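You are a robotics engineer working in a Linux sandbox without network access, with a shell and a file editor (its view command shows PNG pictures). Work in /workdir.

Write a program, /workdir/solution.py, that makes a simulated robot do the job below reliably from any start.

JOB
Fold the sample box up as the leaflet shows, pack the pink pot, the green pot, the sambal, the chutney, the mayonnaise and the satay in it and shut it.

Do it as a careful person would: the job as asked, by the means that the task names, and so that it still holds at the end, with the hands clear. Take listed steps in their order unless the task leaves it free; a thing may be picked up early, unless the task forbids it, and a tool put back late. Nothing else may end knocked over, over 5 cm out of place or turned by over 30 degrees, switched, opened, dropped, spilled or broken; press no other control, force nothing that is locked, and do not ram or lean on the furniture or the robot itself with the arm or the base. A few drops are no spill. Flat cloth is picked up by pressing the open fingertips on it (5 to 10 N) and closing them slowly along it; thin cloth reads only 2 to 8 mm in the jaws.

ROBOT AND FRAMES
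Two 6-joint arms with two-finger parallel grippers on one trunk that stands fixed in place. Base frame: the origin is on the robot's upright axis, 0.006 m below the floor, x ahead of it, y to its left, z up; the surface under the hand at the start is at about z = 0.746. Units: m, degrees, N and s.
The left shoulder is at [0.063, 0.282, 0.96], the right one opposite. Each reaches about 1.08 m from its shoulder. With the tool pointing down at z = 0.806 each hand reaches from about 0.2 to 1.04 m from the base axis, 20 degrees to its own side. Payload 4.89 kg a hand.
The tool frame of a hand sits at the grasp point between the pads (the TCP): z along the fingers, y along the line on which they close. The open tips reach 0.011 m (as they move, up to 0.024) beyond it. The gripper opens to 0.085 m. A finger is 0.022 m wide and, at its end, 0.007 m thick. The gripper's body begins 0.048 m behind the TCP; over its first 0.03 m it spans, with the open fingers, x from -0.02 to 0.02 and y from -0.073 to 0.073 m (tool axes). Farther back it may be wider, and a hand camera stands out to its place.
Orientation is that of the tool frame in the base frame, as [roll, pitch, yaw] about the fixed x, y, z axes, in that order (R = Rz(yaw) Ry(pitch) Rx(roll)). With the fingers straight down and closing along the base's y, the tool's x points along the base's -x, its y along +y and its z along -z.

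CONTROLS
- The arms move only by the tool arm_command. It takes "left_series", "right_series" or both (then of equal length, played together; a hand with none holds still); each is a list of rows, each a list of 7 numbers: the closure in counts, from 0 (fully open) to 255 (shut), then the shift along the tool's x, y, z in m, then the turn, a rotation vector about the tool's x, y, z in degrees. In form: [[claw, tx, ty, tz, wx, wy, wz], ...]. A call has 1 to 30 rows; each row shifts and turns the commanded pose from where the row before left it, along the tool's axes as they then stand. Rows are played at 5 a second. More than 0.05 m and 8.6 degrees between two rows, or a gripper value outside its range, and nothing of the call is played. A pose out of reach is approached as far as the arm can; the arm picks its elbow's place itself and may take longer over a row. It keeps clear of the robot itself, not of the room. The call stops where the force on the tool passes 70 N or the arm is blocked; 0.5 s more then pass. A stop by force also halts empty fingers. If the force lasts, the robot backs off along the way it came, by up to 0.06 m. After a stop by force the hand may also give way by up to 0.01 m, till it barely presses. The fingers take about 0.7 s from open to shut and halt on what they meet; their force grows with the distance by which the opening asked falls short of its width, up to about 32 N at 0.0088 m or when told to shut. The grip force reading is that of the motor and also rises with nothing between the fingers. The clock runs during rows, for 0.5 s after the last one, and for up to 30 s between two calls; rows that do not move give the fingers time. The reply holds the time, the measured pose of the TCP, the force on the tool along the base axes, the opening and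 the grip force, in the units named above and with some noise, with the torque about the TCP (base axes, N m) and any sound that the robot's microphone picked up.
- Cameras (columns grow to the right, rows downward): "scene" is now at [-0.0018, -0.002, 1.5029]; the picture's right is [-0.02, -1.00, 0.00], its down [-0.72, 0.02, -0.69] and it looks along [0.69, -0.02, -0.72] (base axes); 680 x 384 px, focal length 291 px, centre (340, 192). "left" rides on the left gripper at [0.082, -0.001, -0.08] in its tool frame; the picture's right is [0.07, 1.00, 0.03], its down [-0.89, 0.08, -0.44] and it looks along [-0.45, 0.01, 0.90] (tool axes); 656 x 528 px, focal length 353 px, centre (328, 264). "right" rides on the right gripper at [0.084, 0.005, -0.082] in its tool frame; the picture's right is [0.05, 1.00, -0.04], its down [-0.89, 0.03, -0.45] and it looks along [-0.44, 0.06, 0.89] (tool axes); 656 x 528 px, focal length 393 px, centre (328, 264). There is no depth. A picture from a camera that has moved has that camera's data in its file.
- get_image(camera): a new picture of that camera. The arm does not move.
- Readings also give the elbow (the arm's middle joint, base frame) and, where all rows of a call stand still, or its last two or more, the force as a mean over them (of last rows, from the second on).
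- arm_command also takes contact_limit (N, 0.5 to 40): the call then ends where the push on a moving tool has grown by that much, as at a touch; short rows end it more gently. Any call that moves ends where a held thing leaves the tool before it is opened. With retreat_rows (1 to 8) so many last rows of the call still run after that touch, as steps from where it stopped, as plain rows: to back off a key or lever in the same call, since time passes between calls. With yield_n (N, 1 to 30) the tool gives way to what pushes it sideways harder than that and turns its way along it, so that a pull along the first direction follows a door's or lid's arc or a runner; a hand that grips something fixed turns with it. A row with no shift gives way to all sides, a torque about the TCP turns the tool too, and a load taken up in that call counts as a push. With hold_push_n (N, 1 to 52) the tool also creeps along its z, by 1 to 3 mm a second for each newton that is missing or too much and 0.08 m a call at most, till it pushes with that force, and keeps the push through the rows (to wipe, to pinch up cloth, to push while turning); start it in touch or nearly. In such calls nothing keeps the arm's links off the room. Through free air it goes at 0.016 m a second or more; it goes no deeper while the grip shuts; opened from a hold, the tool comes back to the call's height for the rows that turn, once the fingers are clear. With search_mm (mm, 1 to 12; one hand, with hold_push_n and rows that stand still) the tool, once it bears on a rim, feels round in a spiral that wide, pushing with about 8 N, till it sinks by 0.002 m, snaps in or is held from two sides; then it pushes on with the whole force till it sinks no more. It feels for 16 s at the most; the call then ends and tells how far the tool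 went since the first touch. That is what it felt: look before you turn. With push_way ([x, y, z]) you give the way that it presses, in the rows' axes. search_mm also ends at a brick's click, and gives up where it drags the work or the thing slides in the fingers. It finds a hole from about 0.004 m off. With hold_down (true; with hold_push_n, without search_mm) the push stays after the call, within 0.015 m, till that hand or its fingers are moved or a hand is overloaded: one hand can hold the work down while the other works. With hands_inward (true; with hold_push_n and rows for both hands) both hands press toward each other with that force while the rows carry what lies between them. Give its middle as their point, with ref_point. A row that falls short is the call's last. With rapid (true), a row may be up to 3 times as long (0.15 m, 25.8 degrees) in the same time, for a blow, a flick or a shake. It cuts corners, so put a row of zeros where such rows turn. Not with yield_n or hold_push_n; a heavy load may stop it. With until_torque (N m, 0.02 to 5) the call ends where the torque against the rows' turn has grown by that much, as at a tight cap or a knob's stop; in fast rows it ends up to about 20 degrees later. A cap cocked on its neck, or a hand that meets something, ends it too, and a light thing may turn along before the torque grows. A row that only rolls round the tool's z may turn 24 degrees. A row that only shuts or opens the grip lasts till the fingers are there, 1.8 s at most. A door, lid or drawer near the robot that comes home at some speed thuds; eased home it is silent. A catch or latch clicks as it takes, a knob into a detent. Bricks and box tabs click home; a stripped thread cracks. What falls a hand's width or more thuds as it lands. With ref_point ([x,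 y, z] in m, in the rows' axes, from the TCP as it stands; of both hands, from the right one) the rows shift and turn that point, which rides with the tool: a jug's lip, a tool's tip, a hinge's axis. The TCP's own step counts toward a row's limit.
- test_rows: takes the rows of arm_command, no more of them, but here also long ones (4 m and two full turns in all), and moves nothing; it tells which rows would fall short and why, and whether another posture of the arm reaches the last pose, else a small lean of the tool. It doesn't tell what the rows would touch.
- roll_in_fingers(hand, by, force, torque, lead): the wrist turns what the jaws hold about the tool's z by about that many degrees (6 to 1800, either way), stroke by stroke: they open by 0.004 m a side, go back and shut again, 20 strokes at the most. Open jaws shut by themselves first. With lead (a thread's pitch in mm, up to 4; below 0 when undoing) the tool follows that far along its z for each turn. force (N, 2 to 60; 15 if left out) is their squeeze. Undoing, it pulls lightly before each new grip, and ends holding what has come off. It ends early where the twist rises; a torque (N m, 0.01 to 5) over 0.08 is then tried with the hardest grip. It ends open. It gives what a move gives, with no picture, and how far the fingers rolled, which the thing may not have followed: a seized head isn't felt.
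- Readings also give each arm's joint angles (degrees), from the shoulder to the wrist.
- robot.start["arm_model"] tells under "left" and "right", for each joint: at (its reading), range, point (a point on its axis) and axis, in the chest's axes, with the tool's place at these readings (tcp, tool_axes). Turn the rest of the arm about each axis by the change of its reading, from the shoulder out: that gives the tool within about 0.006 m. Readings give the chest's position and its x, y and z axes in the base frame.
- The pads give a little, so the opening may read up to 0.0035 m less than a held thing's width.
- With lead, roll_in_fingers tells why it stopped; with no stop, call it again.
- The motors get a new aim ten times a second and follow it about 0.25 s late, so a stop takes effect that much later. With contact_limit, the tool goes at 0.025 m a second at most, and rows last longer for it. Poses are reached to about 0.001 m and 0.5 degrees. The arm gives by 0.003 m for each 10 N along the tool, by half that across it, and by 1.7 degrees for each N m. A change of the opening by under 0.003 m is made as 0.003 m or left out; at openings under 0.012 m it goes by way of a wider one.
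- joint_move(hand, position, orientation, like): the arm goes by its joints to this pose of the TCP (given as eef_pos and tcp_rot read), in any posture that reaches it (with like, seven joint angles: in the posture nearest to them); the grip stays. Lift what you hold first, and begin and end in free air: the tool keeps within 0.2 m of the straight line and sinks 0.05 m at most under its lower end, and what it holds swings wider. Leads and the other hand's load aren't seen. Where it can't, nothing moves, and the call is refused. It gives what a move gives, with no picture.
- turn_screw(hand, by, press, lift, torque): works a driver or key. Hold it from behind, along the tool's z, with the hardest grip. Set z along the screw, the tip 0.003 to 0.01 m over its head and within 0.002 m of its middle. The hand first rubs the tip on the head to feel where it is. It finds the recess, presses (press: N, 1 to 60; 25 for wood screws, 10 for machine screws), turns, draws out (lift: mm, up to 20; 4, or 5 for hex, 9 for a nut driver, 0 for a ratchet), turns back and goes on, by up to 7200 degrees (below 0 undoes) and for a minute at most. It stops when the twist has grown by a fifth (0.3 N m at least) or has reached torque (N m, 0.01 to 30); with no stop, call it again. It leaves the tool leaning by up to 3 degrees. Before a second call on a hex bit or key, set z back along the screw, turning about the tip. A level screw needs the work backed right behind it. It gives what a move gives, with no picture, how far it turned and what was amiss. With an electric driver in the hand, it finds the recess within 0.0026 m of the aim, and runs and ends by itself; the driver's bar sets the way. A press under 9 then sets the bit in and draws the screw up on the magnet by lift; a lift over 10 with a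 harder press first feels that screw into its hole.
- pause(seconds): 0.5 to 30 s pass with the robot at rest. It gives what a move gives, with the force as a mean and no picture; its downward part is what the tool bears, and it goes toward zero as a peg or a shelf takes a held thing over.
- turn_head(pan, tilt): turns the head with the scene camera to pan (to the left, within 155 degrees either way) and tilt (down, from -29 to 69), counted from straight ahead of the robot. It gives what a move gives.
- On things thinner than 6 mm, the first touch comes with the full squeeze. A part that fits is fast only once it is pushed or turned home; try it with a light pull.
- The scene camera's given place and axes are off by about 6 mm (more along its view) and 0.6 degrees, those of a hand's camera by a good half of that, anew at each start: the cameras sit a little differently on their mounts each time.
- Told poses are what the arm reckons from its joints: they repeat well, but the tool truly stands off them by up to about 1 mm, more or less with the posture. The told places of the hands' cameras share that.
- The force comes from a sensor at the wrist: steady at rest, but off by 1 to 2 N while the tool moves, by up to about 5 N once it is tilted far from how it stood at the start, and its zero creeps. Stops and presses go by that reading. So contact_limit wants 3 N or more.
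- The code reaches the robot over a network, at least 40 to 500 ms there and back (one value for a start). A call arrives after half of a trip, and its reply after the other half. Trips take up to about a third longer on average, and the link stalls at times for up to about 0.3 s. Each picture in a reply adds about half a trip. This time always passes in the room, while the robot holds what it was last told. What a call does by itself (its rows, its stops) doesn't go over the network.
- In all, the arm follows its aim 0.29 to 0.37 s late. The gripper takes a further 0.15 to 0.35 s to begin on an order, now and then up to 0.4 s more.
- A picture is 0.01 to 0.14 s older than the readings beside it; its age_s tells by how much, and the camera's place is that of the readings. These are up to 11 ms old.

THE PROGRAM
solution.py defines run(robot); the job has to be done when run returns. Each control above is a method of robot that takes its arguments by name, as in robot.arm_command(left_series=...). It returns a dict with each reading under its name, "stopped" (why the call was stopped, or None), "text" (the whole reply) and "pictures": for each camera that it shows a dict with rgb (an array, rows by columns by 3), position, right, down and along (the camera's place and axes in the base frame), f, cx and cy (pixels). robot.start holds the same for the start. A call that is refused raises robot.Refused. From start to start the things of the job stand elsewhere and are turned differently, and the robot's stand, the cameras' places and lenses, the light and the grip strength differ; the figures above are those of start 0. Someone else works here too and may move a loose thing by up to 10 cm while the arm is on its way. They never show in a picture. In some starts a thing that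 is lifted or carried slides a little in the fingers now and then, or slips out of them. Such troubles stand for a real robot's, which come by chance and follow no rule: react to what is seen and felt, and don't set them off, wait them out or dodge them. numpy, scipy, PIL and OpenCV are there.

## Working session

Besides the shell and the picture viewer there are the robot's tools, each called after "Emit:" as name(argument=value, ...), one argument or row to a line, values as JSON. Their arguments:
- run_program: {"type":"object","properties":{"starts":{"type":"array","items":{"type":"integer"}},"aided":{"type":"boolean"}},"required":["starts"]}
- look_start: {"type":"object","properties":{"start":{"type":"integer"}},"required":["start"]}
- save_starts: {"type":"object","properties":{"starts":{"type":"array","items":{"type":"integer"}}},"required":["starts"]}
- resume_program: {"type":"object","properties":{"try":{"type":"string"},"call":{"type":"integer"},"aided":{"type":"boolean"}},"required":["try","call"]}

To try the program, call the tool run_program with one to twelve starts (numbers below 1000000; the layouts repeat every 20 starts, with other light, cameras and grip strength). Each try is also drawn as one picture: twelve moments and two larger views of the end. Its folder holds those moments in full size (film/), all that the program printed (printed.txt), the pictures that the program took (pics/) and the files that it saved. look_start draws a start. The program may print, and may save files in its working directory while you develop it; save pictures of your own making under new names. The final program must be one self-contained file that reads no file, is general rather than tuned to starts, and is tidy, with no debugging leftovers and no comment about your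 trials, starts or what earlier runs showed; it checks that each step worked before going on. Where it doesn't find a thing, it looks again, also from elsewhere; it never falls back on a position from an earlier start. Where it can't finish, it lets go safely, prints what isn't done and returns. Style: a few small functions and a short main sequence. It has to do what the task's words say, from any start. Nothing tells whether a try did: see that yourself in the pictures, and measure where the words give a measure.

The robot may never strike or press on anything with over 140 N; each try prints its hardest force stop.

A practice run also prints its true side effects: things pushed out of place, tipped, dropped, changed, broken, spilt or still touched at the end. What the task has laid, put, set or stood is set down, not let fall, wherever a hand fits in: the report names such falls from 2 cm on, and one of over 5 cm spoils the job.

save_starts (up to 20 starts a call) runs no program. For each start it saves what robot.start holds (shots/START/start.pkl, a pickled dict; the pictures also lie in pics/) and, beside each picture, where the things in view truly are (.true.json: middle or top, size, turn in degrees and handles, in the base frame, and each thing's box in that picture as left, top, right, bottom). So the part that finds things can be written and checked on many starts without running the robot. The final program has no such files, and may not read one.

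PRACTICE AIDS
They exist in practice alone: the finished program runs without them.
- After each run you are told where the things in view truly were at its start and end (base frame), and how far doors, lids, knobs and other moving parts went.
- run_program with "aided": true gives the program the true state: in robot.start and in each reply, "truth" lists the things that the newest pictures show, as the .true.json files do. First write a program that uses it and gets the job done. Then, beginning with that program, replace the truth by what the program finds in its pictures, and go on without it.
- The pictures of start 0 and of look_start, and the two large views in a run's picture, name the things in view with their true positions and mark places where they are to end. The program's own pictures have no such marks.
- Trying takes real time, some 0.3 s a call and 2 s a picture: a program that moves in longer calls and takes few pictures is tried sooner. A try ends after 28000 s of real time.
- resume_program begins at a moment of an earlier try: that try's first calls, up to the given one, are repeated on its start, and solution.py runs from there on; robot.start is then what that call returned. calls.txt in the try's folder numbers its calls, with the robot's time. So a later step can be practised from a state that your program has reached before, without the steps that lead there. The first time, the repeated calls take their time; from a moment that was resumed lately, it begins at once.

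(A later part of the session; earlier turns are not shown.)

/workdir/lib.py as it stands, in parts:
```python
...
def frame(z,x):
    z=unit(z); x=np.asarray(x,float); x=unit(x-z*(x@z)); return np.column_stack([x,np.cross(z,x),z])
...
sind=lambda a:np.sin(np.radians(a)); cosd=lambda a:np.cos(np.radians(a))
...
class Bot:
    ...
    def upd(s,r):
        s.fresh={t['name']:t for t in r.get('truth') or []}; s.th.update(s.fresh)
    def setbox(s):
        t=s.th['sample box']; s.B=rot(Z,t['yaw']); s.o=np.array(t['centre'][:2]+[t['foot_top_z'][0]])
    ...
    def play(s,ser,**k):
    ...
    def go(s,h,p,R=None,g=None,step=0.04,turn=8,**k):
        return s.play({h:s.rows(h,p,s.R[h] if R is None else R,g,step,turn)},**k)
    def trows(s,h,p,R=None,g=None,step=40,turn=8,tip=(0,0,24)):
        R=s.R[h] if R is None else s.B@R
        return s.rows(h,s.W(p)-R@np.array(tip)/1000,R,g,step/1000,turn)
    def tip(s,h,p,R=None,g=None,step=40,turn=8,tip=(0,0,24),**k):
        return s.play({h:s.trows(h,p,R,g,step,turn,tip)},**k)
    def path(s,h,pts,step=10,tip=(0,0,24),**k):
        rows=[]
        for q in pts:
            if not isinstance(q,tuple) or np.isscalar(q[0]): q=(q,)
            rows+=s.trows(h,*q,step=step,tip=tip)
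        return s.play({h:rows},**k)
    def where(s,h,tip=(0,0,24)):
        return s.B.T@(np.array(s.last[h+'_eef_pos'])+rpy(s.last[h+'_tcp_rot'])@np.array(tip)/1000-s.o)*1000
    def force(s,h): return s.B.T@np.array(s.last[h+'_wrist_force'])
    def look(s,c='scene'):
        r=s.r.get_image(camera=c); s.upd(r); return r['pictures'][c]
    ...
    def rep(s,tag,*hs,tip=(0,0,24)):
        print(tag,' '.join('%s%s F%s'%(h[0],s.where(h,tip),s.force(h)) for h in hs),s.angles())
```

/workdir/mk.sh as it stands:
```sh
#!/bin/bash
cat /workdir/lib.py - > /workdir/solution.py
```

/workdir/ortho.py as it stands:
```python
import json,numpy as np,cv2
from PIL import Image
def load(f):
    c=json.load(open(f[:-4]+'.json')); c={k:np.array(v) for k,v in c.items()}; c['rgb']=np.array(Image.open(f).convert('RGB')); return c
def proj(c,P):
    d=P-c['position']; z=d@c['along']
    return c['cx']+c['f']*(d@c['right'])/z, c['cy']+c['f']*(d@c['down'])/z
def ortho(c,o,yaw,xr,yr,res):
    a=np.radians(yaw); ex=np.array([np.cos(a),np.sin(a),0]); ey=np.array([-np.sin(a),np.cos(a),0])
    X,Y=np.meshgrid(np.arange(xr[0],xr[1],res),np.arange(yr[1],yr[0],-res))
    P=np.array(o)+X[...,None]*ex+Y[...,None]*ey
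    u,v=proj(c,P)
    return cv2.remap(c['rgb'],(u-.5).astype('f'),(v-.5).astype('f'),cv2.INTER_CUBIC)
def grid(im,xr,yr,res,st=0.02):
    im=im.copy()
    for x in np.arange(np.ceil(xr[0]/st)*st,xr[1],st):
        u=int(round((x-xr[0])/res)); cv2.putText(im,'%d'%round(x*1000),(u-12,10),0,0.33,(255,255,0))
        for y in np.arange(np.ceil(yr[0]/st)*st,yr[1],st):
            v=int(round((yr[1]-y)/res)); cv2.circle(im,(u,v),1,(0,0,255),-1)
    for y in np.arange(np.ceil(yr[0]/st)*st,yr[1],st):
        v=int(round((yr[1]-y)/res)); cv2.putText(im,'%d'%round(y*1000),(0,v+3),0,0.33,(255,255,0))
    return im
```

Emit:
run_program(
  starts=[13],
  aided=true,
)

```text
start 13: the program ran to its end; ended at 73 s after 32 calls; force stops 0; side effects: sample box is still touched; picture: runs/006_start13/film.png
truly, at the start (base frame, m): sample box middle [0.638, 0.249, 0.745], turned 94.0 degrees; pink pot middle [0.762, -0.037, 0.759], turned 158.0 degrees; sample box inside top [0.637, 0.249, 0.747], turned 94.0 degrees; green pot middle [0.691, 0.063, 0.759], turned -131.0 degrees; sambal middle [0.632, -0.017, 0.759], turned -57.0 degrees; chutney middle [0.558, -0.014, 0.759], turned -93.0 degrees; mayonnaise middle [0.903, -0.082, 0.759], turned 78.0 degrees; satay middle [0.883, -0.16, 0.759], turned -134.0 degrees; top rail middle [0.635, -0.244, 0.75], turned -11.0 degrees; top rail middle [0.67, -0.155, 0.75], turned -15.0 degrees; sample box right back ear middle [0.528, 0.366, 0.745], turned to 0.0 degrees (shut 90.0, open 0.0); sample box right lid wing middle [0.427, 0.35, 0.745], turned to 0.0 degrees (shut 90.0, open 0.0); sample box back wall middle [0.535, 0.243, 0.745], turned to -0.0 degrees (shut 90.0, open 0.0); sample box lid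 middle [0.437, 0.237, 0.745], turned to 0.0 degrees (shut 90.0, open 0.0); sample box right side middle [0.631, 0.372, 0.745], turned to 0.0 degrees (shut 90.0, open 0.0); sample box lid flap middle [0.344, 0.231, 0.745], turned to 0.0 degrees (shut 90.0, open 0.0)
truly, at the end (base frame, m): sample box middle [0.64, 0.249, 0.745], turned 94.0 degrees; pink pot middle [0.762, -0.037, 0.759], turned 158.0 degrees; sample box inside top [0.638, 0.249, 0.747], turned 94.0 degrees; green pot middle [0.691, 0.063, 0.759], turned -131.0 degrees; sambal middle [0.632, -0.017, 0.759], turned -57.0 degrees; chutney middle [0.558, -0.014, 0.759], turned -93.0 degrees; sample box right side middle [0.633, 0.367, 0.758], turned to 36.8 degrees (shut 90.0, open 0.0); sample box right back ear middle [0.53, 0.361, 0.758], turned to 0.0 degrees (shut 90.0, open 0.0); sample box back wall middle [0.537, 0.242, 0.745], turned to 0.0 degrees (shut 90.0, open 0.0); sample box front wall middle [0.743, 0.255, 0.746], turned to 0.0 degrees (shut 90.0, open 0.0); sample box right front ear middle [0.738, 0.374, 0.758], turned to 0.0 degrees (shut 90.0, open 0.0); sample box left side middle [0.648, 0.126, 0.746], turned to 0.0 degrees (shut 90.0, open 0.0); sample box wall top middle [0.768, 0.257, 0.746], turned to -0.0 degrees (shut 90.0, open 0.0); sample box left back ear middle [0.545, 0.12, 0.746], turned to 0.0 degrees (shut 90.0, open 0.0); sample box inner wall middle [0.792, 0.258, 0.746], turned to -0.0 degrees (shut 90.0, open 0.0); sample box left front ear middle [0.753, 0.133, 0.746], turned to 0.0 degrees (shut 90.0, open 0.0)
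truly, parts that move: sample box right back ear turns from 90 (shut) to 0 (open) degrees: 0 at the start, 0 to 0 on the way, 0 at the end; sample box right lid wing turns from 90 (shut) to 0 (open) degrees: 0 at the start, 0 to 0 on the way, 0 at the end; sample box back wall turns from 90 (shut) to 0 (open) degrees: -0 at the start, -0 to -0 on the way, 0 at the end; sample box lid turns from 90 (shut) to 0 (open) degrees: 0 at the start, 0 to 0 on the way, 0 at the end; sample box right side turns from 90 (shut) to 0 (open) degrees: 0 at the start, 0 to 77.2 on the way, 36.8 at the end; sample box lid flap turns from 90 (shut) to 0 (open) degrees: 0 at the start, 0 to 0 on the way, 0 at the end; sample box right front ear turns from 90 (shut) to 0 (open) degrees: -0 at the start, -0 to -0 on the way, 0 at the end; sample box front wall turns from 90 (shut) to 0 (open) degrees: -0 at the start, -0 to -0 on the way, 0 at the end
hold r[0.3 0.5 6.9] F[-4.   7.  27.2]  box [0. 0. 1.] y94 t0
above l[150.1   0.6   5.6] F[-0.9 -0.2  0.4]  box [ 0.9 -1.1  1. ] y94 t0
in l[143.5   0.1   0.8] F[15.   0.5  3.3]  box [-0.1 -1.   1. ] y94 t0
arc10 l[142.3  -0.2   5.3] F[11.3 -0.9 -0.6] RS=6 box [-0.1 -1.   1. ] y94 t0
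arc15 l[141.6   0.1   8. ] F[13.3 -0.2 -0.6] RS=9 box [-1.1 -0.9  1. ] y94 t0
arc20 l[140.7  -0.   11.1] F[12.4  0.3 -0.2] RS=13 box [-1.1 -0.9  1. ] y94 t0
arc25 l[139.5  -0.3  14.9] F[13.  -3.1 -0.1] RS=18 box [-1.1 -0.9  1. ] y94 t0
arc30 l[138.5  -0.3  18.1] F[12.4  0.4  0. ] RS=22 box [-1.1 -0.9  1. ] y94 t0
arc35 l[137.1  -0.5  20.5] F[11.7 -1.7  1. ] RS=25 box [-1.1 -0.9  1. ] y94 t0
arc40 l[135.5  -0.5  23.7] F[13.8  3.   2.8] RS=30 box [-1.1 -0.9  1. ] y94 t0
  rel l[159.3   0.6  14.3] F[-1.2  2.   1.2] RS=9 box [-1.1 -1.9  1. ] y94 t0
  dn l[155.2   0.1   2.4] F[-1.1 -0.7  0.2] RS=9 box [-1.1 -1.9  1. ] y94 t0
  in l[141.8   0.    2.4] F[0.3 1.1 1.8] RS=9 box [-1.1 -1.9  1. ] y94 t0
push l[138.3   0.2   5.5] F[ 2.9  1.7 -0.3] RS=14 box [-1.1 -1.9  1. ] y94 t0
push l[131.3   0.2   7.1] F[ 2.1  1.1 -0.8] RS=21 box [-1.1 -1.9  1. ] y94 t0
push l[124.4  -0.4   7.1] F[ 4.8  1.  -0.8] RS=28 box [-1.1 -1.9  1. ] y94 t0
  rel l[157.    0.7   6.9] F[-1.8  2.  -0.2] RS=11 box [-1.1 -1.9  1. ] y94 t0
push l[117.6   0.1   9.5] F[ 5.   0.8 -1.8] RS=37 box [-1.1 -1.9  1. ] y94 t0
push l[111.1  -0.1   9. ] F[4.2 0.7 0. ] RS=50 box [-1.1 -1.9  1. ] y94 t0
  rel l[144.7   0.6   8.8] F[-1.3  1.   1. ] RS=22 box [-1.1 -1.9  1. ] y94 t0
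push l[107.2  -0.3   9.4] F[3.7 0.1 1.3] RS=66 box [-1.1 -1.9  1. ] y94 t0
  rel l[140.5   0.6   9.1] F[-1.2  0.7  0.8] RS=31 box [-1.1 -1.9  1. ] y94 t0
push l[105.   -0.3  10.1] F[4.6 0.5 0.9] RS=77 box [-1.1 -1.9  1. ] y94 t0
  rel l[138.7   0.2   9.3] F[-1.4  0.3  1. ] RS=37 box [-1.1 -1.9  1. ] y94 t0
end l[138.7   0.2   9.3] F[-1.4  0.3  1. ] RS=37 box [-1.1 -1.9  1. ] y94 t0
20s  RS=37 box [-0.1 -2.   1. ] y94 t0
```

```bash
cd /workdir && ./mk.sh <<'E'
def run(robot):
    b=Bot(robot); L,R='left','right'; b.look(L); b.setbox()
    T=(0,0,24)
    F=lambda t:frame([-sind(t),0,-cosd(t)],[0,1,0])
    b.tip(L,[110,0,70],F(10))
    b.tip(L,[170,0,70],F(10),g=255)
    b.tip(L,[160,0,20]); b.rep('start',L)
    def rel():
        p=b.where(L)
        b.path(L,[(max(p[0],85),0,35),(100,0,35),(150,0,20)],step=10); b.rep('   rel',L)
    for dwell in (0,0,25):
        b.tip(L,[113,0,20],step=8); b.rep('push',L)
        if dwell: b.last=robot.pause(seconds=dwell); b.rep('dwell',L)
        rel()
    for x,z in ((100,25),(88,25),(78,22),(75,14),(75,9),(75,6),(75,4)):
        b.path(L,[(110,0,20),(max(x,85),0,27),(x,0,z)],step=8); b.rep('push',L)
        f=np.linalg.norm(b.force(L))
        rel()
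        if f>15: break
E
```

```text
(no output)
```

Emit:
resume_program(
  try="006_start13",
  call=31,
  aided=true,
)

```text
start 13: the program ran to its end; ended at 120 s after 19 calls; force stops 0; side effects: sample box is still touched; picture: runs/007_start13/film.png
truly, at the start (base frame, m): sample box middle [0.638, 0.249, 0.745], turned 94.0 degrees; pink pot middle [0.762, -0.037, 0.759], turned 158.0 degrees; sample box inside top [0.637, 0.249, 0.747], turned 94.0 degrees; green pot middle [0.691, 0.063, 0.759], turned -131.0 degrees; sambal middle [0.632, -0.017, 0.759], turned -57.0 degrees; chutney middle [0.558, -0.014, 0.759], turned -93.0 degrees; mayonnaise middle [0.903, -0.082, 0.759], turned 78.0 degrees; satay middle [0.883, -0.16, 0.759], turned -134.0 degrees; top rail middle [0.635, -0.244, 0.75], turned -11.0 degrees; top rail middle [0.67, -0.155, 0.75], turned -15.0 degrees; sample box right back ear middle [0.528, 0.366, 0.745], turned to 0.0 degrees (shut 90.0, open 0.0); sample box right lid wing middle [0.427, 0.35, 0.745], turned to 0.0 degrees (shut 90.0, open 0.0); sample box back wall middle [0.535, 0.243, 0.745], turned to -0.0 degrees (shut 90.0, open 0.0); sample box lid middle [0.437, 0.237, 0.745], turned to 0.0 degrees (shut 90.0, open 0.0); sample box right side middle [0.631, 0.372, 0.745], turned to 0.0 degrees (shut 90.0, open 0.0); sample box lid flap middle [0.344, 0.231, 0.745], turned to 0.0 degrees (shut 90.0, open 0.0)
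truly, at the end (base frame, m): sample box middle [0.641, 0.248, 0.745], turned 93.0 degrees; pink pot middle [0.762, -0.037, 0.759], turned 158.0 degrees; sample box inside top [0.639, 0.248, 0.747], turned 93.0 degrees; green pot middle [0.691, 0.063, 0.759], turned -131.0 degrees; sambal middle [0.632, -0.017, 0.759], turned -57.0 degrees; chutney middle [0.558, -0.014, 0.759], turned -93.0 degrees; sample box right side middle [0.634, 0.36, 0.764], turned to 61.2 degrees (shut 90.0, open 0.0); sample box back wall middle [0.538, 0.242, 0.745], turned to 0.0 degrees (shut 90.0, open 0.0); sample box front wall middle [0.744, 0.255, 0.746], turned to 0.0 degrees (shut 90.0, open 0.0); sample box right back ear middle [0.532, 0.356, 0.763], turned to -7.1 degrees (shut 90.0, open 0.0); sample box right front ear middle [0.739, 0.369, 0.763], turned to -7.1 degrees (shut 90.0, open 0.0); sample box left side middle [0.648, 0.125, 0.746], turned to 0.0 degrees (shut 90.0, open 0.0); sample box wall top middle [0.769, 0.256, 0.746], turned to -0.0 degrees (shut 90.0, open 0.0); sample box left back ear middle [0.546, 0.12, 0.746], turned to 0.0 degrees (shut 90.0, open 0.0); sample box inner wall middle [0.793, 0.258, 0.746], turned to -0.0 degrees (shut 90.0, open 0.0); sample box left front ear middle [0.753, 0.132, 0.746], turned to 0.0 degrees (shut 90.0, open 0.0)
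truly, parts that move: sample box right back ear turns from 90 (shut) to 0 (open) degrees: 0 at the start, -22.2 to 0 on the way, -7.1 at the end; sample box right lid wing turns from 90 (shut) to 0 (open) degrees: 0 at the start, 0 to 0 on the way, 0 at the end; sample box back wall turns from 90 (shut) to 0 (open) degrees: -0 at the start, -0 to -0 on the way, 0 at the end; sample box lid turns from 90 (shut) to 0 (open) degrees: 0 at the start, 0 to 0 on the way, 0 at the end; sample box right side turns from 90 (shut) to 0 (open) degrees: 0 at the start, 0 to 145.5 on the way, 61.2 at the end; sample box lid flap turns from 90 (shut) to 0 (open) degrees: 0 at the start, 0 to 0 on the way, 0 at the end; sample box right front ear turns from 90 (shut) to 0 (open) degrees: -0 at the start, -22.2 to -0 on the way, -7.1 at the end; sample box front wall turns from 90 (shut) to 0 (open) degrees: -0 at the start, -0 to -0 on the way, 0 at the end
start l[159.4   0.2  20.4] F[-0.4  0.2  0.2] RS=37 box [ 1.  -0.1  1. ] y94 t0
push l[117.9   0.   36.6] F[11.9  9.9 42. ] RS=80 box [0. 0. 1.] y94 t0
   rel l[149.8  -0.1  20.4] F[-1.7 -0.1  0.8] RS=43 box [0. 0. 1.] y94 t0
push l[113.6  -0.3  20.3] F[4.3 0.2 0.6] RS=90 box [0. 0. 1.] y94 t0
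   rel l[149.5   0.   19.8] F[-1.6 -0.1  0.9] RS=49 box [0. 0. 1.] y94 t0
push l[113.3   0.1  20.3] F[3.3 0.2 1.7] RS=91 box [0. 0. 1.] y94 t0
dwell l[113.2  -0.2  20.3] F[ 3.3 -1.3  1.3] RS=91 box [0. 0. 1.] y94 t0
   rel l[149.   -0.   20.2] F[-1.  -1.   1.1] RS=51 box [ 1.  -0.1  1. ] y94 t0
push l[99.7  0.6 25.2] F[3.1 0.7 1.7] RS=113 box [ 1.  -0.1  1. ] y94 t0
   rel l[148.6   0.6  19.9] F[-1.   0.4  0.5] RS=58 box [ 1.  -0.1  1. ] y93 t0
push l[87.5  0.3 25.9] F[ 3.6 -0.6  2.7] RS=129 box [ 1.  -0.1  1. ] y93 t0
   rel l[148.3  -0.1  20. ] F[-1.3 -0.4  0.3] RS=51 box [ 1.  -0.1  1. ] y93 t0
push l[79.9 -0.2 23.4] F[12.3  0.8  5.6] RBE=-10 RFE=-10 RS=140 box [ 0.9 -1.1  1. ] y93 t0
   rel l[147.    0.   19.8] F[-0.5  0.   0.4] RBE=-1 RFE=-1 RS=56 box [ 0.9 -1.1  1. ] y93 t0
push l[79.   0.2 19.9] F[18.   5.1 14.7] RBE=-22 RFE=-22 RS=146 box [-0.1 -1.   1. ] y93 t0
   rel l[147.   -0.3  19.8] F[-1.3  0.4  0.2] RBE=-7 RFE=-7 RS=61 box [-0.1 -1.   1. ] y93 t0
```

```bash
cd /workdir && ./mk.sh <<'E'
def run(robot):
    b=Bot(robot); L,R='left','right'; b.look(L); b.setbox()
    T=(-11,0,24)
    b.tip(L,[110,0,70])
    b.tip(L,[170,0,70],frame([0,0,-1],[1,0,0]),g=255,tip=T)
    b.tip(L,[150,0,10],tip=T); b.look(L)
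    ang=lambda:b.fresh['sample box right side']['now']
    P=lambda a:(101.5+25*cosd(a)+1.5*sind(a),0,1.5+25*sind(a)-1.5*cosd(a))
    cur=[20]
    def to(a,st=10):
        n=max(1,int(abs(a-cur[0])/st)); b.path(L,[P(t) for t in np.linspace(cur[0],a,n+1)[1:]],tip=T); cur[0]=a
    b.tip(L,P(20),tip=T,step=8)
    for a,dw,st in ((90,0,10),(90,0,10),(90,0,10),(90,0,2),(90,0,30),(105,0,10),(105,0,10),(105,30,10),(115,0,10),(115,30,10),(125,0,10),(125,0,2),(125,30,10),(132,0,10),(132,30,10),(100,0,10),(80,0,10)):
        to(a); m=ang()
        if dw: b.upd(robot.pause(seconds=dw))
        to(25,st); r0=ang(); b.upd(robot.pause(seconds=5)); print('to',m,'dwell',dw,'step',st,'->',r0,ang())
    o=[]
    for a in (25,60,70,80,90,100,110,100,90,80,70,60,25):
        to(a); b.last=robot.pause(seconds=2); b.upd(b.last); f=b.force(L); o.append('%.0f:%.2f,%.2f'%(ang(),f[0],f[2]))
    print(o)
E
```

```text
(no output)
```

Emit:
resume_program(
  try="006_start13",
  call=31,
  aided=true,
)

```text
start 13: the program ran to its end; ended at 415 s after 89 calls; force stops 0; side effects: sample box is still touched; picture: runs/008_start13/film.png
truly, at the start (base frame, m): sample box middle [0.638, 0.249, 0.745], turned 94.0 degrees; pink pot middle [0.762, -0.037, 0.759], turned 158.0 degrees; sample box inside top [0.637, 0.249, 0.747], turned 94.0 degrees; green pot middle [0.691, 0.063, 0.759], turned -131.0 degrees; sambal middle [0.632, -0.017, 0.759], turned -57.0 degrees; chutney middle [0.558, -0.014, 0.759], turned -93.0 degrees; mayonnaise middle [0.903, -0.082, 0.759], turned 78.0 degrees; satay middle [0.883, -0.16, 0.759], turned -134.0 degrees; top rail middle [0.635, -0.244, 0.75], turned -11.0 degrees; top rail middle [0.67, -0.155, 0.75], turned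 -15.0 degrees; sample box right back ear middle [0.528, 0.366, 0.745], turned to 0.0 degrees (shut 90.0, open 0.0); sample box right lid wing middle [0.427, 0.35, 0.745], turned to 0.0 degrees (shut 90.0, open 0.0); sample box back wall middle [0.535, 0.243, 0.745], turned to -0.0 degrees (shut 90.0, open 0.0); sample box lid middle [0.437, 0.237, 0.745], turned to 0.0 degrees (shut 90.0, open 0.0); sample box right side middle [0.631, 0.372, 0.745], turned to 0.0 degrees (shut 90.0, open 0.0); sample box lid flap middle [0.344, 0.231, 0.745], turned to 0.0 degrees (shut 90.0, open 0.0)
truly, at the end (base frame, m): sample box middle [0.641, 0.249, 0.745], turned 93.0 degrees; pink pot middle [0.762, -0.037, 0.759], turned 158.0 degrees; sample box inside top [0.639, 0.249, 0.747], turned 93.0 degrees; green pot middle [0.691, 0.063, 0.759], turned -131.0 degrees; sambal middle [0.632, -0.017, 0.759], turned -57.0 degrees; chutney middle [0.558, -0.014, 0.759], turned -93.0 degrees; sample box right side middle [0.635, 0.355, 0.767], turned to 77.1 degrees (shut 90.0, open 0.0); sample box right back ear middle [0.532, 0.349, 0.766], turned to 0.0 degrees (shut 90.0, open 0.0); sample box back wall middle [0.538, 0.243, 0.745], turned to 0.0 degrees (shut 90.0, open 0.0); sample box front wall middle [0.744, 0.255, 0.746], turned to 0.0 degrees (shut 90.0, open 0.0); sample box right front ear middle [0.74, 0.362, 0.766], turned to 0.0 degrees (shut 90.0, open 0.0); sample box left side middle [0.648, 0.126, 0.746], turned to 0.0 degrees (shut 90.0, open 0.0); sample box wall top middle [0.769, 0.257, 0.746], turned to -0.0 degrees (shut 90.0, open 0.0); sample box left back ear middle [0.546, 0.121, 0.746], turned to 0.0 degrees (shut 90.0, open 0.0); sample box inner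 wall middle [0.793, 0.258, 0.746], turned to -0.0 degrees (shut 90.0, open 0.0); sample box lid middle [0.44, 0.237, 0.745], turned to -0.0 degrees (shut 90.0, open 0.0)
truly, parts that move: sample box right back ear turns from 90 (shut) to 0 (open) degrees: 0 at the start, 0 to 0 on the way, 0 at the end; sample box right lid wing turns from 90 (shut) to 0 (open) degrees: 0 at the start, 0 to 0 on the way, 0 at the end; sample box back wall turns from 90 (shut) to 0 (open) degrees: -0 at the start, -0 to -0 on the way, 0 at the end; sample box lid turns from 90 (shut) to 0 (open) degrees: 0 at the start, 0 to 0 on the way, -0 at the end; sample box right side turns from 90 (shut) to 0 (open) degrees: 0 at the start, 0 to 129.9 on the way, 77.1 at the end; sample box lid flap turns from 90 (shut) to 0 (open) degrees: 0 at the start, 0 to 0 on the way, 0 at the end; sample box front wall turns from 90 (shut) to 0 (open) degrees: 0 at the start, 0 to 0 on the way, 0 at the end; sample box right front ear turns from 90 (shut) to 0 (open) degrees: 0 at the start, 0 to 0 on the way, 0 at the end
to 88.9 dwell 0 step 10 -> 59.9 59.8
to 89.9 dwell 0 step 10 -> 59.8 59.7
to 89.5 dwell 0 step 10 -> 59.9 59.9
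to 89.9 dwell 0 step 2 -> 59.8 59.7
to 90.0 dwell 0 step 30 -> 59.9 59.7
to 102.6 dwell 0 step 10 -> 61.2 61.1
to 102.8 dwell 0 step 10 -> 60.8 60.7
to 103.6 dwell 30 step 10 -> 60.9 60.9
to 113.7 dwell 0 step 10 -> 62.7 62.7
to 113.4 dwell 30 step 10 -> 67.0 67.0
to 122.8 dwell 0 step 10 -> 68.7 68.7
to 123.0 dwell 0 step 2 -> 70.0 70.0
to 123.6 dwell 30 step 10 -> 73.2 73.2
to 129.8 dwell 0 step 10 -> 74.3 74.3
to 129.5 dwell 30 step 10 -> 77.1 77.1
to 99.5 dwell 0 step 10 -> 77.1 77.1
to 85.3 dwell 0 step 10 -> 77.1 77.1
['77:-0.33,0.60', '77:-0.61,0.00', '79:0.46,-0.10', '84:0.92,0.00', '91:2.20,0.90', '100:2.37,-0.60', '110:3.87,1.10', '101:1.38,0.70', '91:1.62,0.30', '85:-0.34,0.50', '80:-0.35,0.60', '77:-0.38,0.50', '77:-0.16,1.30']
```

```bash
cd /workdir && python3 -c "
from ortho import *
T=[]
for s in range(20):
    c=load(f'shots/{s}/pics/000_scene.png')
    im=ortho(c,[0,0,0.744],-90,(-0.8,0.4),(0.15,1.1),0.004)[:237,:300].copy()
    for x in np.arange(.2,1.1,.2):
        for y in np.arange(-.2,.8,.2): cv2.circle(im,(int((.8-y)/.004),int((1.1-x)/.004)),1,(255,0,0) if abs(y-.2)+abs(x-.6)<.01 else (0,0,255),-1)
    cv2.putText(im,str(s),(3,15),0,.5,(255,255,0),2)
    T.append(im)
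Image.fromarray(np.vstack([np.hstack(T[i:i+5]) for i in range(0,20,5)])).save('v/m.png')
"
```

```text
(no output)
```

View /workdir/v/m.png

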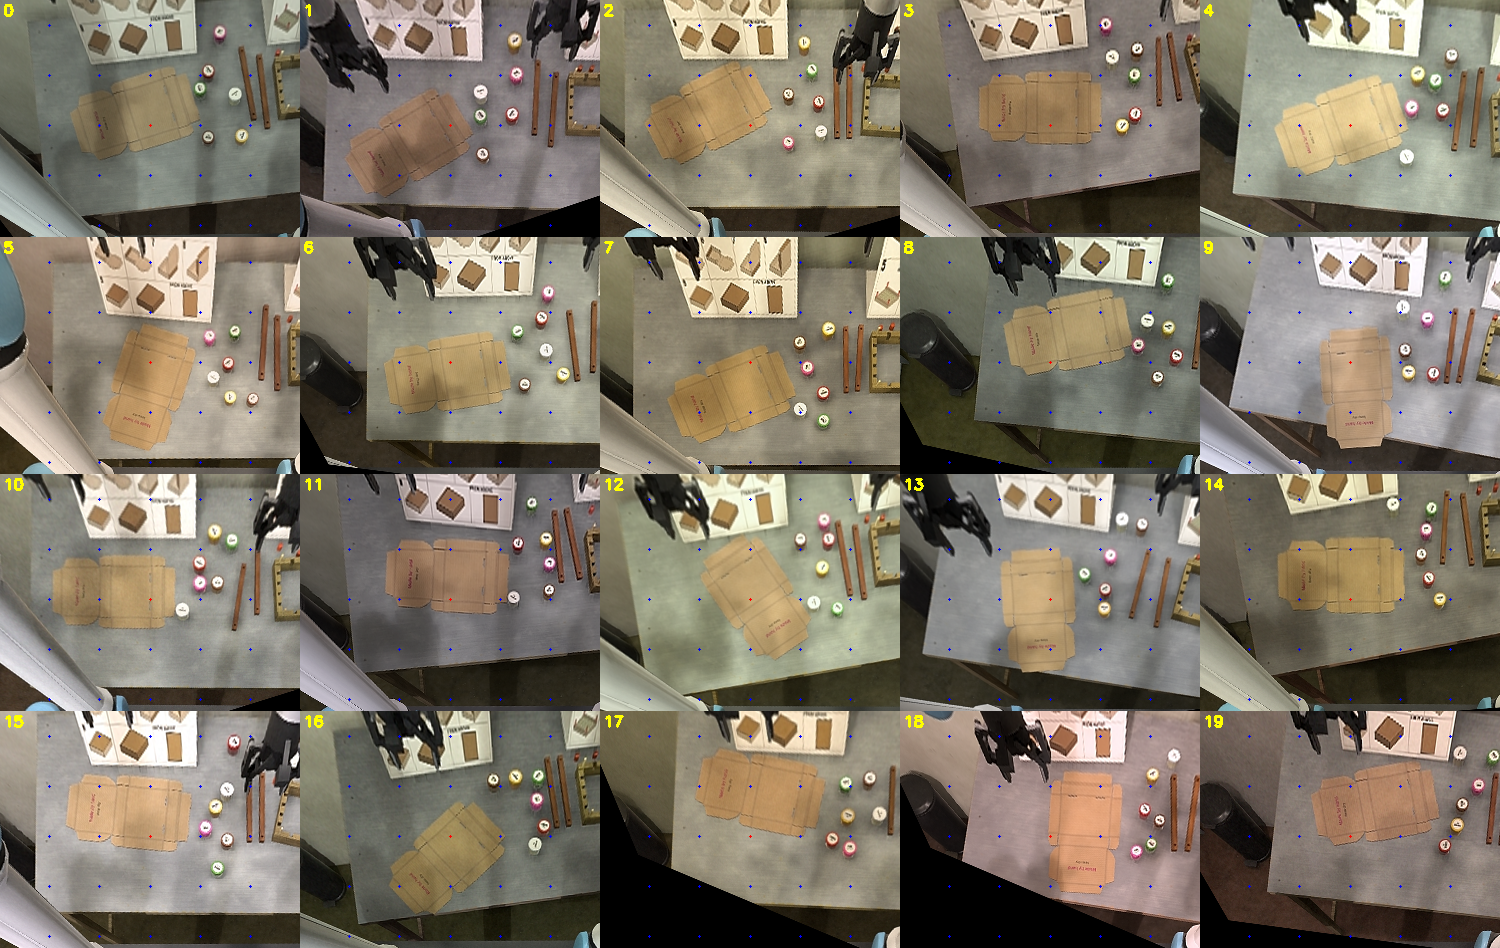

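```bash
cd /workdir && cat >> lib.py <<'E'

L,R='left','right'
def tipz(w): return 24.3-0.97*(56.93-np.sqrt(57.15**2-(w/2-5)**2))
def cnt(w): return float(np.clip(255*(1-w/85),0,255))
def lean(u,t,x): return frame(-sind(t)*np.array(u,float)-cosd(t)*Z,x)
V=lambda *a:np.array(a,float)
def seq(b,h,pts,step=10,turn=8,**k):
    """pts: (point, R, width, finger) ; finger=+-1 inner tip edge of that finger, 0 middle"""
    rows=[]
    for p,Rm,w,f in pts:
        g0=b.g[h]; r=b.trows(h,p,Rm,cnt(w),step,turn,tip=(0,f*w/2,tipz(w)))
        for i,q in enumerate(r): q[0]=g0+(cnt(w)-g0)*(i+1)/len(r)
        rows+=r
    return b.play({h:rows},**k)
def up(b,h,dz=80): b.go(h,b.p[h]+[0,0,dz/1000])
def hold(b,h,p,u,t=28,x=None,over=16):
    Rm=lean(u,t,u if x is None else x)
    seq(b,h,[(V(*p,90),Rm,0,0),(V(*p,14),Rm,0,0)],step=35)
    seq(b,h,[(V(*p,3+11*sind(t)-over),Rm,0,0)],step=4); b.rep('hold',h)
def wait(b,s): b.last=b.r.pause(seconds=s); b.upd(b.last)
def prise(b,h,hinge,u,Ln,x,push=9,amax=45):
    hinge=V(*hinge,0); u=V(*u); f=np.sign(lean(u,0,x)[:,1]@u)
    P=lambda d,z,t:(hinge+d*u+z*Z,lean(u,t,x),85,f); T=(0,f*42.5,tipz(85))
    seq(b,h,[P(Ln+6,70,6),P(Ln+6,8,6)],step=35)
    seq(b,h,[P(Ln+6,-1,6),P(Ln-push,-1,6)],step=3); b.rep(' pushed',h,tip=T)
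    r=Ln-push
    seq(b,h,[P(r*cosd(a),-1+r*sind(a),6+a*.35) for a in np.linspace(0,amax,9)[1:]],step=4); b.rep(' lifted',h,tip=T)
    seq(b,h,[P(Ln+8,r*sind(amax)+2,20),P(Ln+8,3,20)],step=8); b.rep(' released',h,tip=T)
    return P,T
def side(b,h,s,over=133,dwell=15):
    P,T=prise(b,h,(s*101.5,-15),(s,0,0),43.5,-Y)
    pts=[P(40,3,20),P(35,12.5,20),P(27,18,20),P(17,21.5,20)]
    pts+=[P(25*cosd(a)+1.5*sind(a),1.5+25*sind(a)-1.5*cosd(a),t) for a,t in ((75,14),(90,8),(105,8),(120,8),(over,8))]
    seq(b,h,pts,step=5); b.rep(' over',h,tip=T)
    wait(b,dwell)
    seq(b,h,pts[-2:-6:-1]+[P(25,25,8)],step=6); b.rep(' back',h,tip=T)
    up(b,h,50)
def ear(b,h,sx,sy,over=140,dwell=4):
    Rm=lean(Y,0,sy*Y); c=V(sx*106,sy*78.5,20)
    def P(a,r=42):
        d=V(-sx*sind(a),sy*cosd(a),0); n=V(sx*cosd(a),sy*sind(a),0)
        return (c+r*d+n*(1.5+12*abs(n[0])+11*abs(n[1])),Rm,0,0)
    p0=P(-15,35)
    seq(b,h,[(p0[0]+55*Z,Rm,0,0),p0],step=30)
    seq(b,h,[P(a,35) for a in np.linspace(0,over,9)],step=9); b.rep(' ear',h)
    wait(b,dwell)
    seq(b,h,[P(a,35) for a in np.linspace(over,55,5)[1:]]+[(P(55,35)[0]+55*Z,Rm,0,0)],step=14); b.rep(' ear rel',h)
E
./mk.sh <<'E'
def run(robot):
    b=Bot(robot); b.setbox()
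    hold(b,L,(0,50),Y)
    seq(b,R,[(V(0,-60,150),lean(Y,0,-Y),85,0)],step=40); b.look(R); b.setbox()
    side(b,R,1); side(b,R,-1)
    ear(b,R,-1,-1); ear(b,R,1,-1)
    seq(b,R,[(V(0,-100,150),lean(Y,0,-Y),85,0)],step=40); b.look(R); b.rep('end')
E
```

```text
(no output)
```

Emit:
run_program(
  starts=[6],
  aided=true,
)

```text
start 6: the program ran to its end; ended at 126 s after 30 calls; force stops 0; side effects: sample box is still touched; picture: runs/009_start6/film.png
truly, at the start (base frame, m): sample box middle [0.562, 0.142, 0.738], turned 9.0 degrees; pink pot middle [0.85, -0.188, 0.752], turned -179.0 degrees; sample box inside top [0.562, 0.143, 0.74], turned 9.0 degrees; green pot middle [0.699, -0.069, 0.752], turned 122.0 degrees; sambal middle [0.752, -0.162, 0.752], turned -129.0 degrees; chutney middle [0.535, -0.246, 0.752], turned -116.0 degrees; mayonnaise middle [0.626, -0.18, 0.752], turned -173.0 degrees; satay middle [0.494, -0.097, 0.752], turned 84.0 degrees; sample box back wall middle [0.546, 0.243, 0.738], turned to -0.0 degrees (shut 90.0, open 0.0); sample box left back ear middle [0.424, 0.223, 0.738], turned to 0.0 degrees (shut 90.0, open 0.0); sample box left side middle [0.441, 0.122, 0.738], turned to 0.0 degrees (shut 90.0, open 0.0); sample box lid middle [0.53, 0.34, 0.738], turned to 0.0 degrees (shut 90.0, open 0.0); top rail middle [0.662, -0.293, 0.743], turned 7.0 degrees; sample box left lid wing middle [0.418, 0.325, 0.738], turned to 0.0 degrees (shut 90.0, open 0.0); sample box right back ear middle [0.667, 0.262, 0.738], turned to 0.0 degrees (shut 90.0, open 0.0); sample box right side middle [0.684, 0.161, 0.738], turned to 0.0 degrees (shut 90.0, open 0.0)
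truly, at the end (base frame, m): sample box middle [0.565, 0.142, 0.738], turned 9.0 degrees; pink pot middle [0.85, -0.188, 0.752], turned -179.0 degrees; sample box inside top [0.565, 0.144, 0.74], turned 9.0 degrees; green pot middle [0.699, -0.069, 0.752], turned 122.0 degrees; sambal middle [0.752, -0.162, 0.752], turned -129.0 degrees; chutney middle [0.535, -0.246, 0.752], turned -116.0 degrees; mayonnaise middle [0.626, -0.18, 0.752], turned -173.0 degrees; satay middle [0.494, -0.097, 0.752], turned 84.0 degrees; sample box back wall middle [0.549, 0.244, 0.739], turned to 0.0 degrees (shut 90.0, open 0.0); sample box left back ear middle [0.441, 0.227, 0.758], turned to 0.0 degrees (shut 90.0, open 0.0); sample box right back ear middle [0.657, 0.261, 0.759], turned to 0.0 degrees (shut 90.0, open 0.0); sample box left side middle [0.457, 0.125, 0.759], turned to 68.1 degrees (shut 90.0, open 0.0); sample box right side middle [0.673, 0.159, 0.759], turned to 69.9 degrees (shut 90.0, open 0.0); sample box lid middle [0.534, 0.341, 0.739], turned to -0.0 degrees (shut 90.0, open 0.0); sample box left front ear middle [0.494, 0.046, 0.768], turned to 77.7 degrees (shut 90.0, open 0.0); sample box right front ear middle [0.662, 0.071, 0.768], turned to 74.1 degrees (shut 90.0, open 0.0)
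truly, parts that move: sample box back wall turns from 90 (shut) to 0 (open) degrees: -0 at the start, -0 to -0 on the way, 0 at the end; sample box left back ear turns from 90 (shut) to 0 (open) degrees: 0 at the start, 0 to 0 on the way, 0 at the end; sample box left side turns from 90 (shut) to 0 (open) degrees: 0 at the start, 0 to 118 on the way, 68.1 at the end; sample box lid turns from 90 (shut) to 0 (open) degrees: 0 at the start, 0 to 0 on the way, -0 at the end; sample box left lid wing turns from 90 (shut) to 0 (open) degrees: 0 at the start, 0 to 0 on the way, 0 at the end; sample box right back ear turns from 90 (shut) to 0 (open) degrees: 0 at the start, 0 to 0 on the way, 0 at the end; sample box right side turns from 90 (shut) to 0 (open) degrees: 0 at the start, 0 to 119.9 on the way, 69.9 at the end; sample box front wall turns from 90 (shut) to 0 (open) degrees: -0 at the start, -0 to -0 on the way, -0 at the end
hold l[ 0.  50.2  7.2] F[-9.3  0.1 41.4]  box [0. 0. 1.] y9 t0
 pushed r[143.6 -15.5   2.9] F[21.4  2.   1. ] RS=4 box [0. 0. 1.] y9 t0
 lifted r[131.9 -16.   29.1] F[13.7 -0.3  5.3] RS=42 box [-0.2 -1.   1. ] y9 t0
 released r[152.2 -15.1   4. ] F[ 1.  -1.3  1. ] RS=17 box [-0.2 -1.   1. ] y9 t0
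 over r[ 88.3 -15.4  25.9] F[ 3.5 -0.8  5.9] RS=118 box [-0.2 -1.   1. ] y9 t0
 back r[126.7 -15.1  25.9] F[ 0.1 -1.2  0.3] RS=71 box [0. 0. 1.] y9 t0
 pushed r[-142.9  -15.1    0.2] F[-21.   -1.7   5.6] RS=71 box [ 1.  -0.2  1. ] y9 t0
 lifted r[-132.2  -15.7   25.1] F[-17.4  -3.9   4.7] LS=35 RS=71 box [ 3.  -0.5  1. ] y9 t0
 released r[-152.2  -15.6    3.6] F[-1.3 -0.3  0.6] LS=13 RS=71 box [ 3.  -0.5  1. ] y9 t0
 over r[-86.1 -15.   25.1] F[-3.8 -0.1  6.8] LS=117 RS=71 box [ 3.  -0.5  1. ] y9 t0
 back r[-126.8  -14.9   25.8] F[-1.6 -0.6  0.5] LS=70 RS=71 box [ 3.  -0.5  1. ] y9 t0
 ear r[-70. -63.  22.] F[ 0.5 -1.5  0.5] LFE=134 LS=69 box [ 3.  -0.5  1. ] y9 t0
 ear rel r[ -88.  -113.3   76.3] F[-0.1 -0.5 -0.9] LFE=78 LS=68 RS=71 box [ 3.  -0.5  1. ] y9 t0
 ear r[ 68.7 -63.4  20.2] F[-0.5 -0.7  0.5] RFE=128 RS=72 box [ 3.  -0.5  1. ] y9 t0
 ear rel r[  86.2 -112.8   75.6] F[ 0.2 -1.4  0.1] LS=68 RFE=74 RS=70 box [ 3.  -0.5  1. ] y9 t0
end  LFE=78 LS=68 RFE=74 RS=70 box [ 3.  -0.5  1. ] y9 t0
```

```bash
cd /workdir && cat >> lib.py <<'E'
def front_up(b,h):
    P,T=prise(b,h,(0,-81.5),(0,-1,0),91.5,-X,push=5,amax=24)
    E=lambda a,s:P(91.5*cosd(a)-s*sind(20),91.5*sind(a)-s*cosd(20),20)
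    seq(b,h,[P(87,3,20),E(20,12),E(35,18),E(50,25),E(70,30),E(80,30)],step=8); b.rep(' up',h,tip=T)
    seq(b,h,[E(50,25),E(30,15)],step=10); b.rep(' rel',h,tip=T)
    up(b,h,70)
def roll(b,h):
    Rm=lean(Y,0,-X); C=lambda y,z:(V(0,y,z),Rm,0,0)
    seq(b,h,[C(-175,110),C(-170,40)],step=30)
    seq(b,h,[C(-135,45),C(-115,58),C(-95,63)],step=8); b.look(h); b.rep(' vert',h)
    seq(b,h,[C(-80,68),C(-65,64)],step=5);b.rep(' mid',h)
    seq(b,h,[C(-55,56),C(-50,49)],step=5);b.look(h); b.rep(' horiz',h)
    I=lambda y,z:(V(0,y,z),Rm,y+84,1)
    seq(b,h,[(V(0,-50,49),Rm,w,1) for w in (8,16,24,34,34,34,34)]); b.rep(' open',h)
    seq(b,h,[I(-50,30)],step=4); b.look(h); b.rep(' dn',h)
    for y,z in ((-58,22),(-66,17),(-72,15),(-75,15)):
        seq(b,h,[I(y,z)]*3,step=3); b.rep(' w%.1f g%.1f'%(b.last[h+'_width']*1000,b.last[h+'_grip_force']),h)
    seq(b,h,[(V(0,-78,15),Rm,30,0)]*4); b.rep(' opened',h)
    up(b,h,70); b.look(h); b.rep(' end',h); b.look(L)
E
./mk.sh <<'E'
def run(robot):
    b=Bot(robot); b.look(R); b.setbox()
    front_up(b,R); roll(b,R)
E
```

```text
(no output)
```

Emit:
resume_program(
  try="009_start6",
  call=30,
  aided=true,
)

```text
start 6: the program ran to its end; ended at 180 s after 25 calls; force stops 0; side effects: sample box is still touched; picture: runs/010_start6/film.png
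truly, at the start (base frame, m): sample box middle [0.562, 0.142, 0.738], turned 9.0 degrees; pink pot middle [0.85, -0.188, 0.752], turned -179.0 degrees; sample box inside top [0.562, 0.143, 0.74], turned 9.0 degrees; green pot middle [0.699, -0.069, 0.752], turned 122.0 degrees; sambal middle [0.752, -0.162, 0.752], turned -129.0 degrees; chutney middle [0.535, -0.246, 0.752], turned -116.0 degrees; mayonnaise middle [0.626, -0.18, 0.752], turned -173.0 degrees; satay middle [0.494, -0.097, 0.752], turned 84.0 degrees; sample box back wall middle [0.546, 0.243, 0.738], turned to -0.0 degrees (shut 90.0, open 0.0); sample box left back ear middle [0.424, 0.223, 0.738], turned to 0.0 degrees (shut 90.0, open 0.0); sample box left side middle [0.441, 0.122, 0.738], turned to 0.0 degrees (shut 90.0, open 0.0); sample box lid middle [0.53, 0.34, 0.738], turned to 0.0 degrees (shut 90.0, open 0.0); top rail middle [0.662, -0.293, 0.743], turned 7.0 degrees; sample box left lid wing middle [0.418, 0.325, 0.738], turned to 0.0 degrees (shut 90.0, open 0.0); sample box right back ear middle [0.667, 0.262, 0.738], turned to 0.0 degrees (shut 90.0, open 0.0); sample box right side middle [0.684, 0.161, 0.738], turned to 0.0 degrees (shut 90.0, open 0.0)
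truly, at the end (base frame, m): sample box middle [0.565, 0.143, 0.738], turned 9.0 degrees; pink pot middle [0.85, -0.188, 0.752], turned -179.0 degrees; sample box inside top [0.565, 0.144, 0.74], turned 9.0 degrees; green pot middle [0.699, -0.069, 0.752], turned 122.0 degrees; sambal middle [0.752, -0.162, 0.752], turned -129.0 degrees; chutney middle [0.535, -0.246, 0.752], turned -116.0 degrees; mayonnaise middle [0.626, -0.18, 0.752], turned -173.0 degrees; satay middle [0.494, -0.097, 0.752], turned 84.0 degrees; sample box back wall middle [0.549, 0.245, 0.739], turned to 0.0 degrees (shut 90.0, open 0.0); sample box front wall middle [0.581, 0.041, 0.739], turned to 0.3 degrees (shut 90.0, open 0.0); sample box left front ear middle [0.494, 0.046, 0.768], turned to 77.7 degrees (shut 90.0, open 0.0); sample box right front ear middle [0.662, 0.071, 0.768], turned to 74.1 degrees (shut 90.0, open 0.0); sample box left back ear middle [0.441, 0.227, 0.758], turned to 0.0 degrees (shut 90.0, open 0.0); sample box right back ear middle [0.657, 0.261, 0.759], turned to 0.0 degrees (shut 90.0, open 0.0); sample box wall top middle [0.585, 0.016, 0.739], turned to -0.2 degrees (shut 90.0, open 0.0); sample box left side middle [0.457, 0.126, 0.759], turned to 68.1 degrees (shut 90.0, open 0.0)
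truly, parts that move: sample box back wall turns from 90 (shut) to 0 (open) degrees: -0 at the start, -0 to -0 on the way, 0 at the end; sample box left back ear turns from 90 (shut) to 0 (open) degrees: 0 at the start, 0 to 0 on the way, 0 at the end; sample box left side turns from 90 (shut) to 0 (open) degrees: 0 at the start, 0 to 118 on the way, 68.1 at the end; sample box lid turns from 90 (shut) to 0 (open) degrees: 0 at the start, 0 to 0 on the way, -0 at the end; sample box left lid wing turns from 90 (shut) to 0 (open) degrees: 0 at the start, 0 to 0 on the way, 0 at the end; sample box right back ear turns from 90 (shut) to 0 (open) degrees: 0 at the start, 0 to 0 on the way, 0 at the end; sample box right side turns from 90 (shut) to 0 (open) degrees: 0 at the start, 0 to 119.9 on the way, 69.9 at the end; sample box front wall turns from 90 (shut) to 0 (open) degrees: -0 at the start, -0 to 13.2 on the way, 0.3 at the end
 pushed r[   0.4 -171.3    0.2] F[-1.1 -7.2  0.5] LFE=78 RFE=74 box [0. 0. 1.] y9 t0
 lifted r[   0.3 -162.6   34.8] F[-0.7 -7.9  0.3] FW=13 IW=9 LFE=78 RFE=74 WT=10 box [0.2 1.  1. ] y9 t0
 released r[  -0.4 -181.2    3.8] F[ 0.3 -1.  -1. ] LFE=78 RFE=74 box [0.2 1.  1. ] y9 t0
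 up r[ -0.3 -87.3  62.4] F[-0.3 -0.9 -0.6] LFE=78 LS=68 RFE=74 box [0.2 1.  1. ] y9 t0
 rel r[  -0.6 -155.6   32.5] F[ 0.  -1.1 -0.8] LFE=78 RFE=74 box [0.2 1.  1. ] y9 t0
 vert r[ -0.5 -95.2  64.1] F[ 0.1 -0.2  0.4] LFE=78 RFE=74 box [0.2 1.  1. ] y9 t0
 mid r[ -0.3 -65.3  64.4] F[ 0.6 -0.5  0.3] LFE=78 RFE=74 box [0.2 1.  1. ] y9 t0
 horiz r[ -0.  -49.5  49.7] F[-0.3 -0.5  0.1] LFE=78 RFE=74 box [0.2 1.  1. ] y9 t0
 open r[ -0.2 -66.6  49. ] F[ 0.1 -0.3  0.3] LFE=78 RFE=74 box [0.2 1.  1. ] y9 t0
 dn r[  0.2 -67.   29.4] F[ 0.4 -0.9  0.2] LFE=78 RFE=74 box [0.2 1.  1. ] y9 t0
 w25.6 g0.1 r[ -0.2 -71.2  22.5] F[-0.3 -0.6  0.4] LFE=78 RFE=74 box [0.2 1.  1. ] y9 t0
 w17.7 g0.1 r[  0.7 -74.1  17.7] F[0.  0.2 0.4] LFE=78 RFE=74 box [0.2 1.  1. ] y9 t0
 w11.6 g0.1 r[  0.3 -78.   16.5] F[-0.2  0.4  1.1] LFE=78 RFE=74 box [0.2 1.  1. ] y9 t0
 w10.1 g0.2 r[ -0.3 -79.5  16.1] F[-0.6  0.6  0.6] LFE=78 RFE=74 box [0.2 1.  1. ] y9 t0
 opened r[  0.1 -77.8  15.1] F[-0.6 -0.   0.7] LFE=78 RFE=74 box [0.2 1.  1. ] y9 t0
 end r[ -0.1 -77.3  85.4] F[ 0.2  0.3 -0.6] LFE=78 LS=68 RFE=74 box [0.2 1.  1. ] y9 t0
```

```bash
cd /workdir && python3 - <<'E'
s=open('lib.py').read()
s=s.replace("""    P,T=prise(b,h,(0,-81.5),(0,-1,0),91.5,-X,push=5,amax=24)
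""","""    P0,T=prise(b,h,(0,-115),(0,-1,0),58,-X,push=7,amax=55)
    P=lambda d,z,t:P0(d-33.5,z,t)
""")
open('lib.py','w').write(s)
E
./mk.sh <<'E'
def run(robot):
    b=Bot(robot); b.look(R); b.setbox()
    front_up(b,R); roll(b,R)
E
```

```text
(no output)
```

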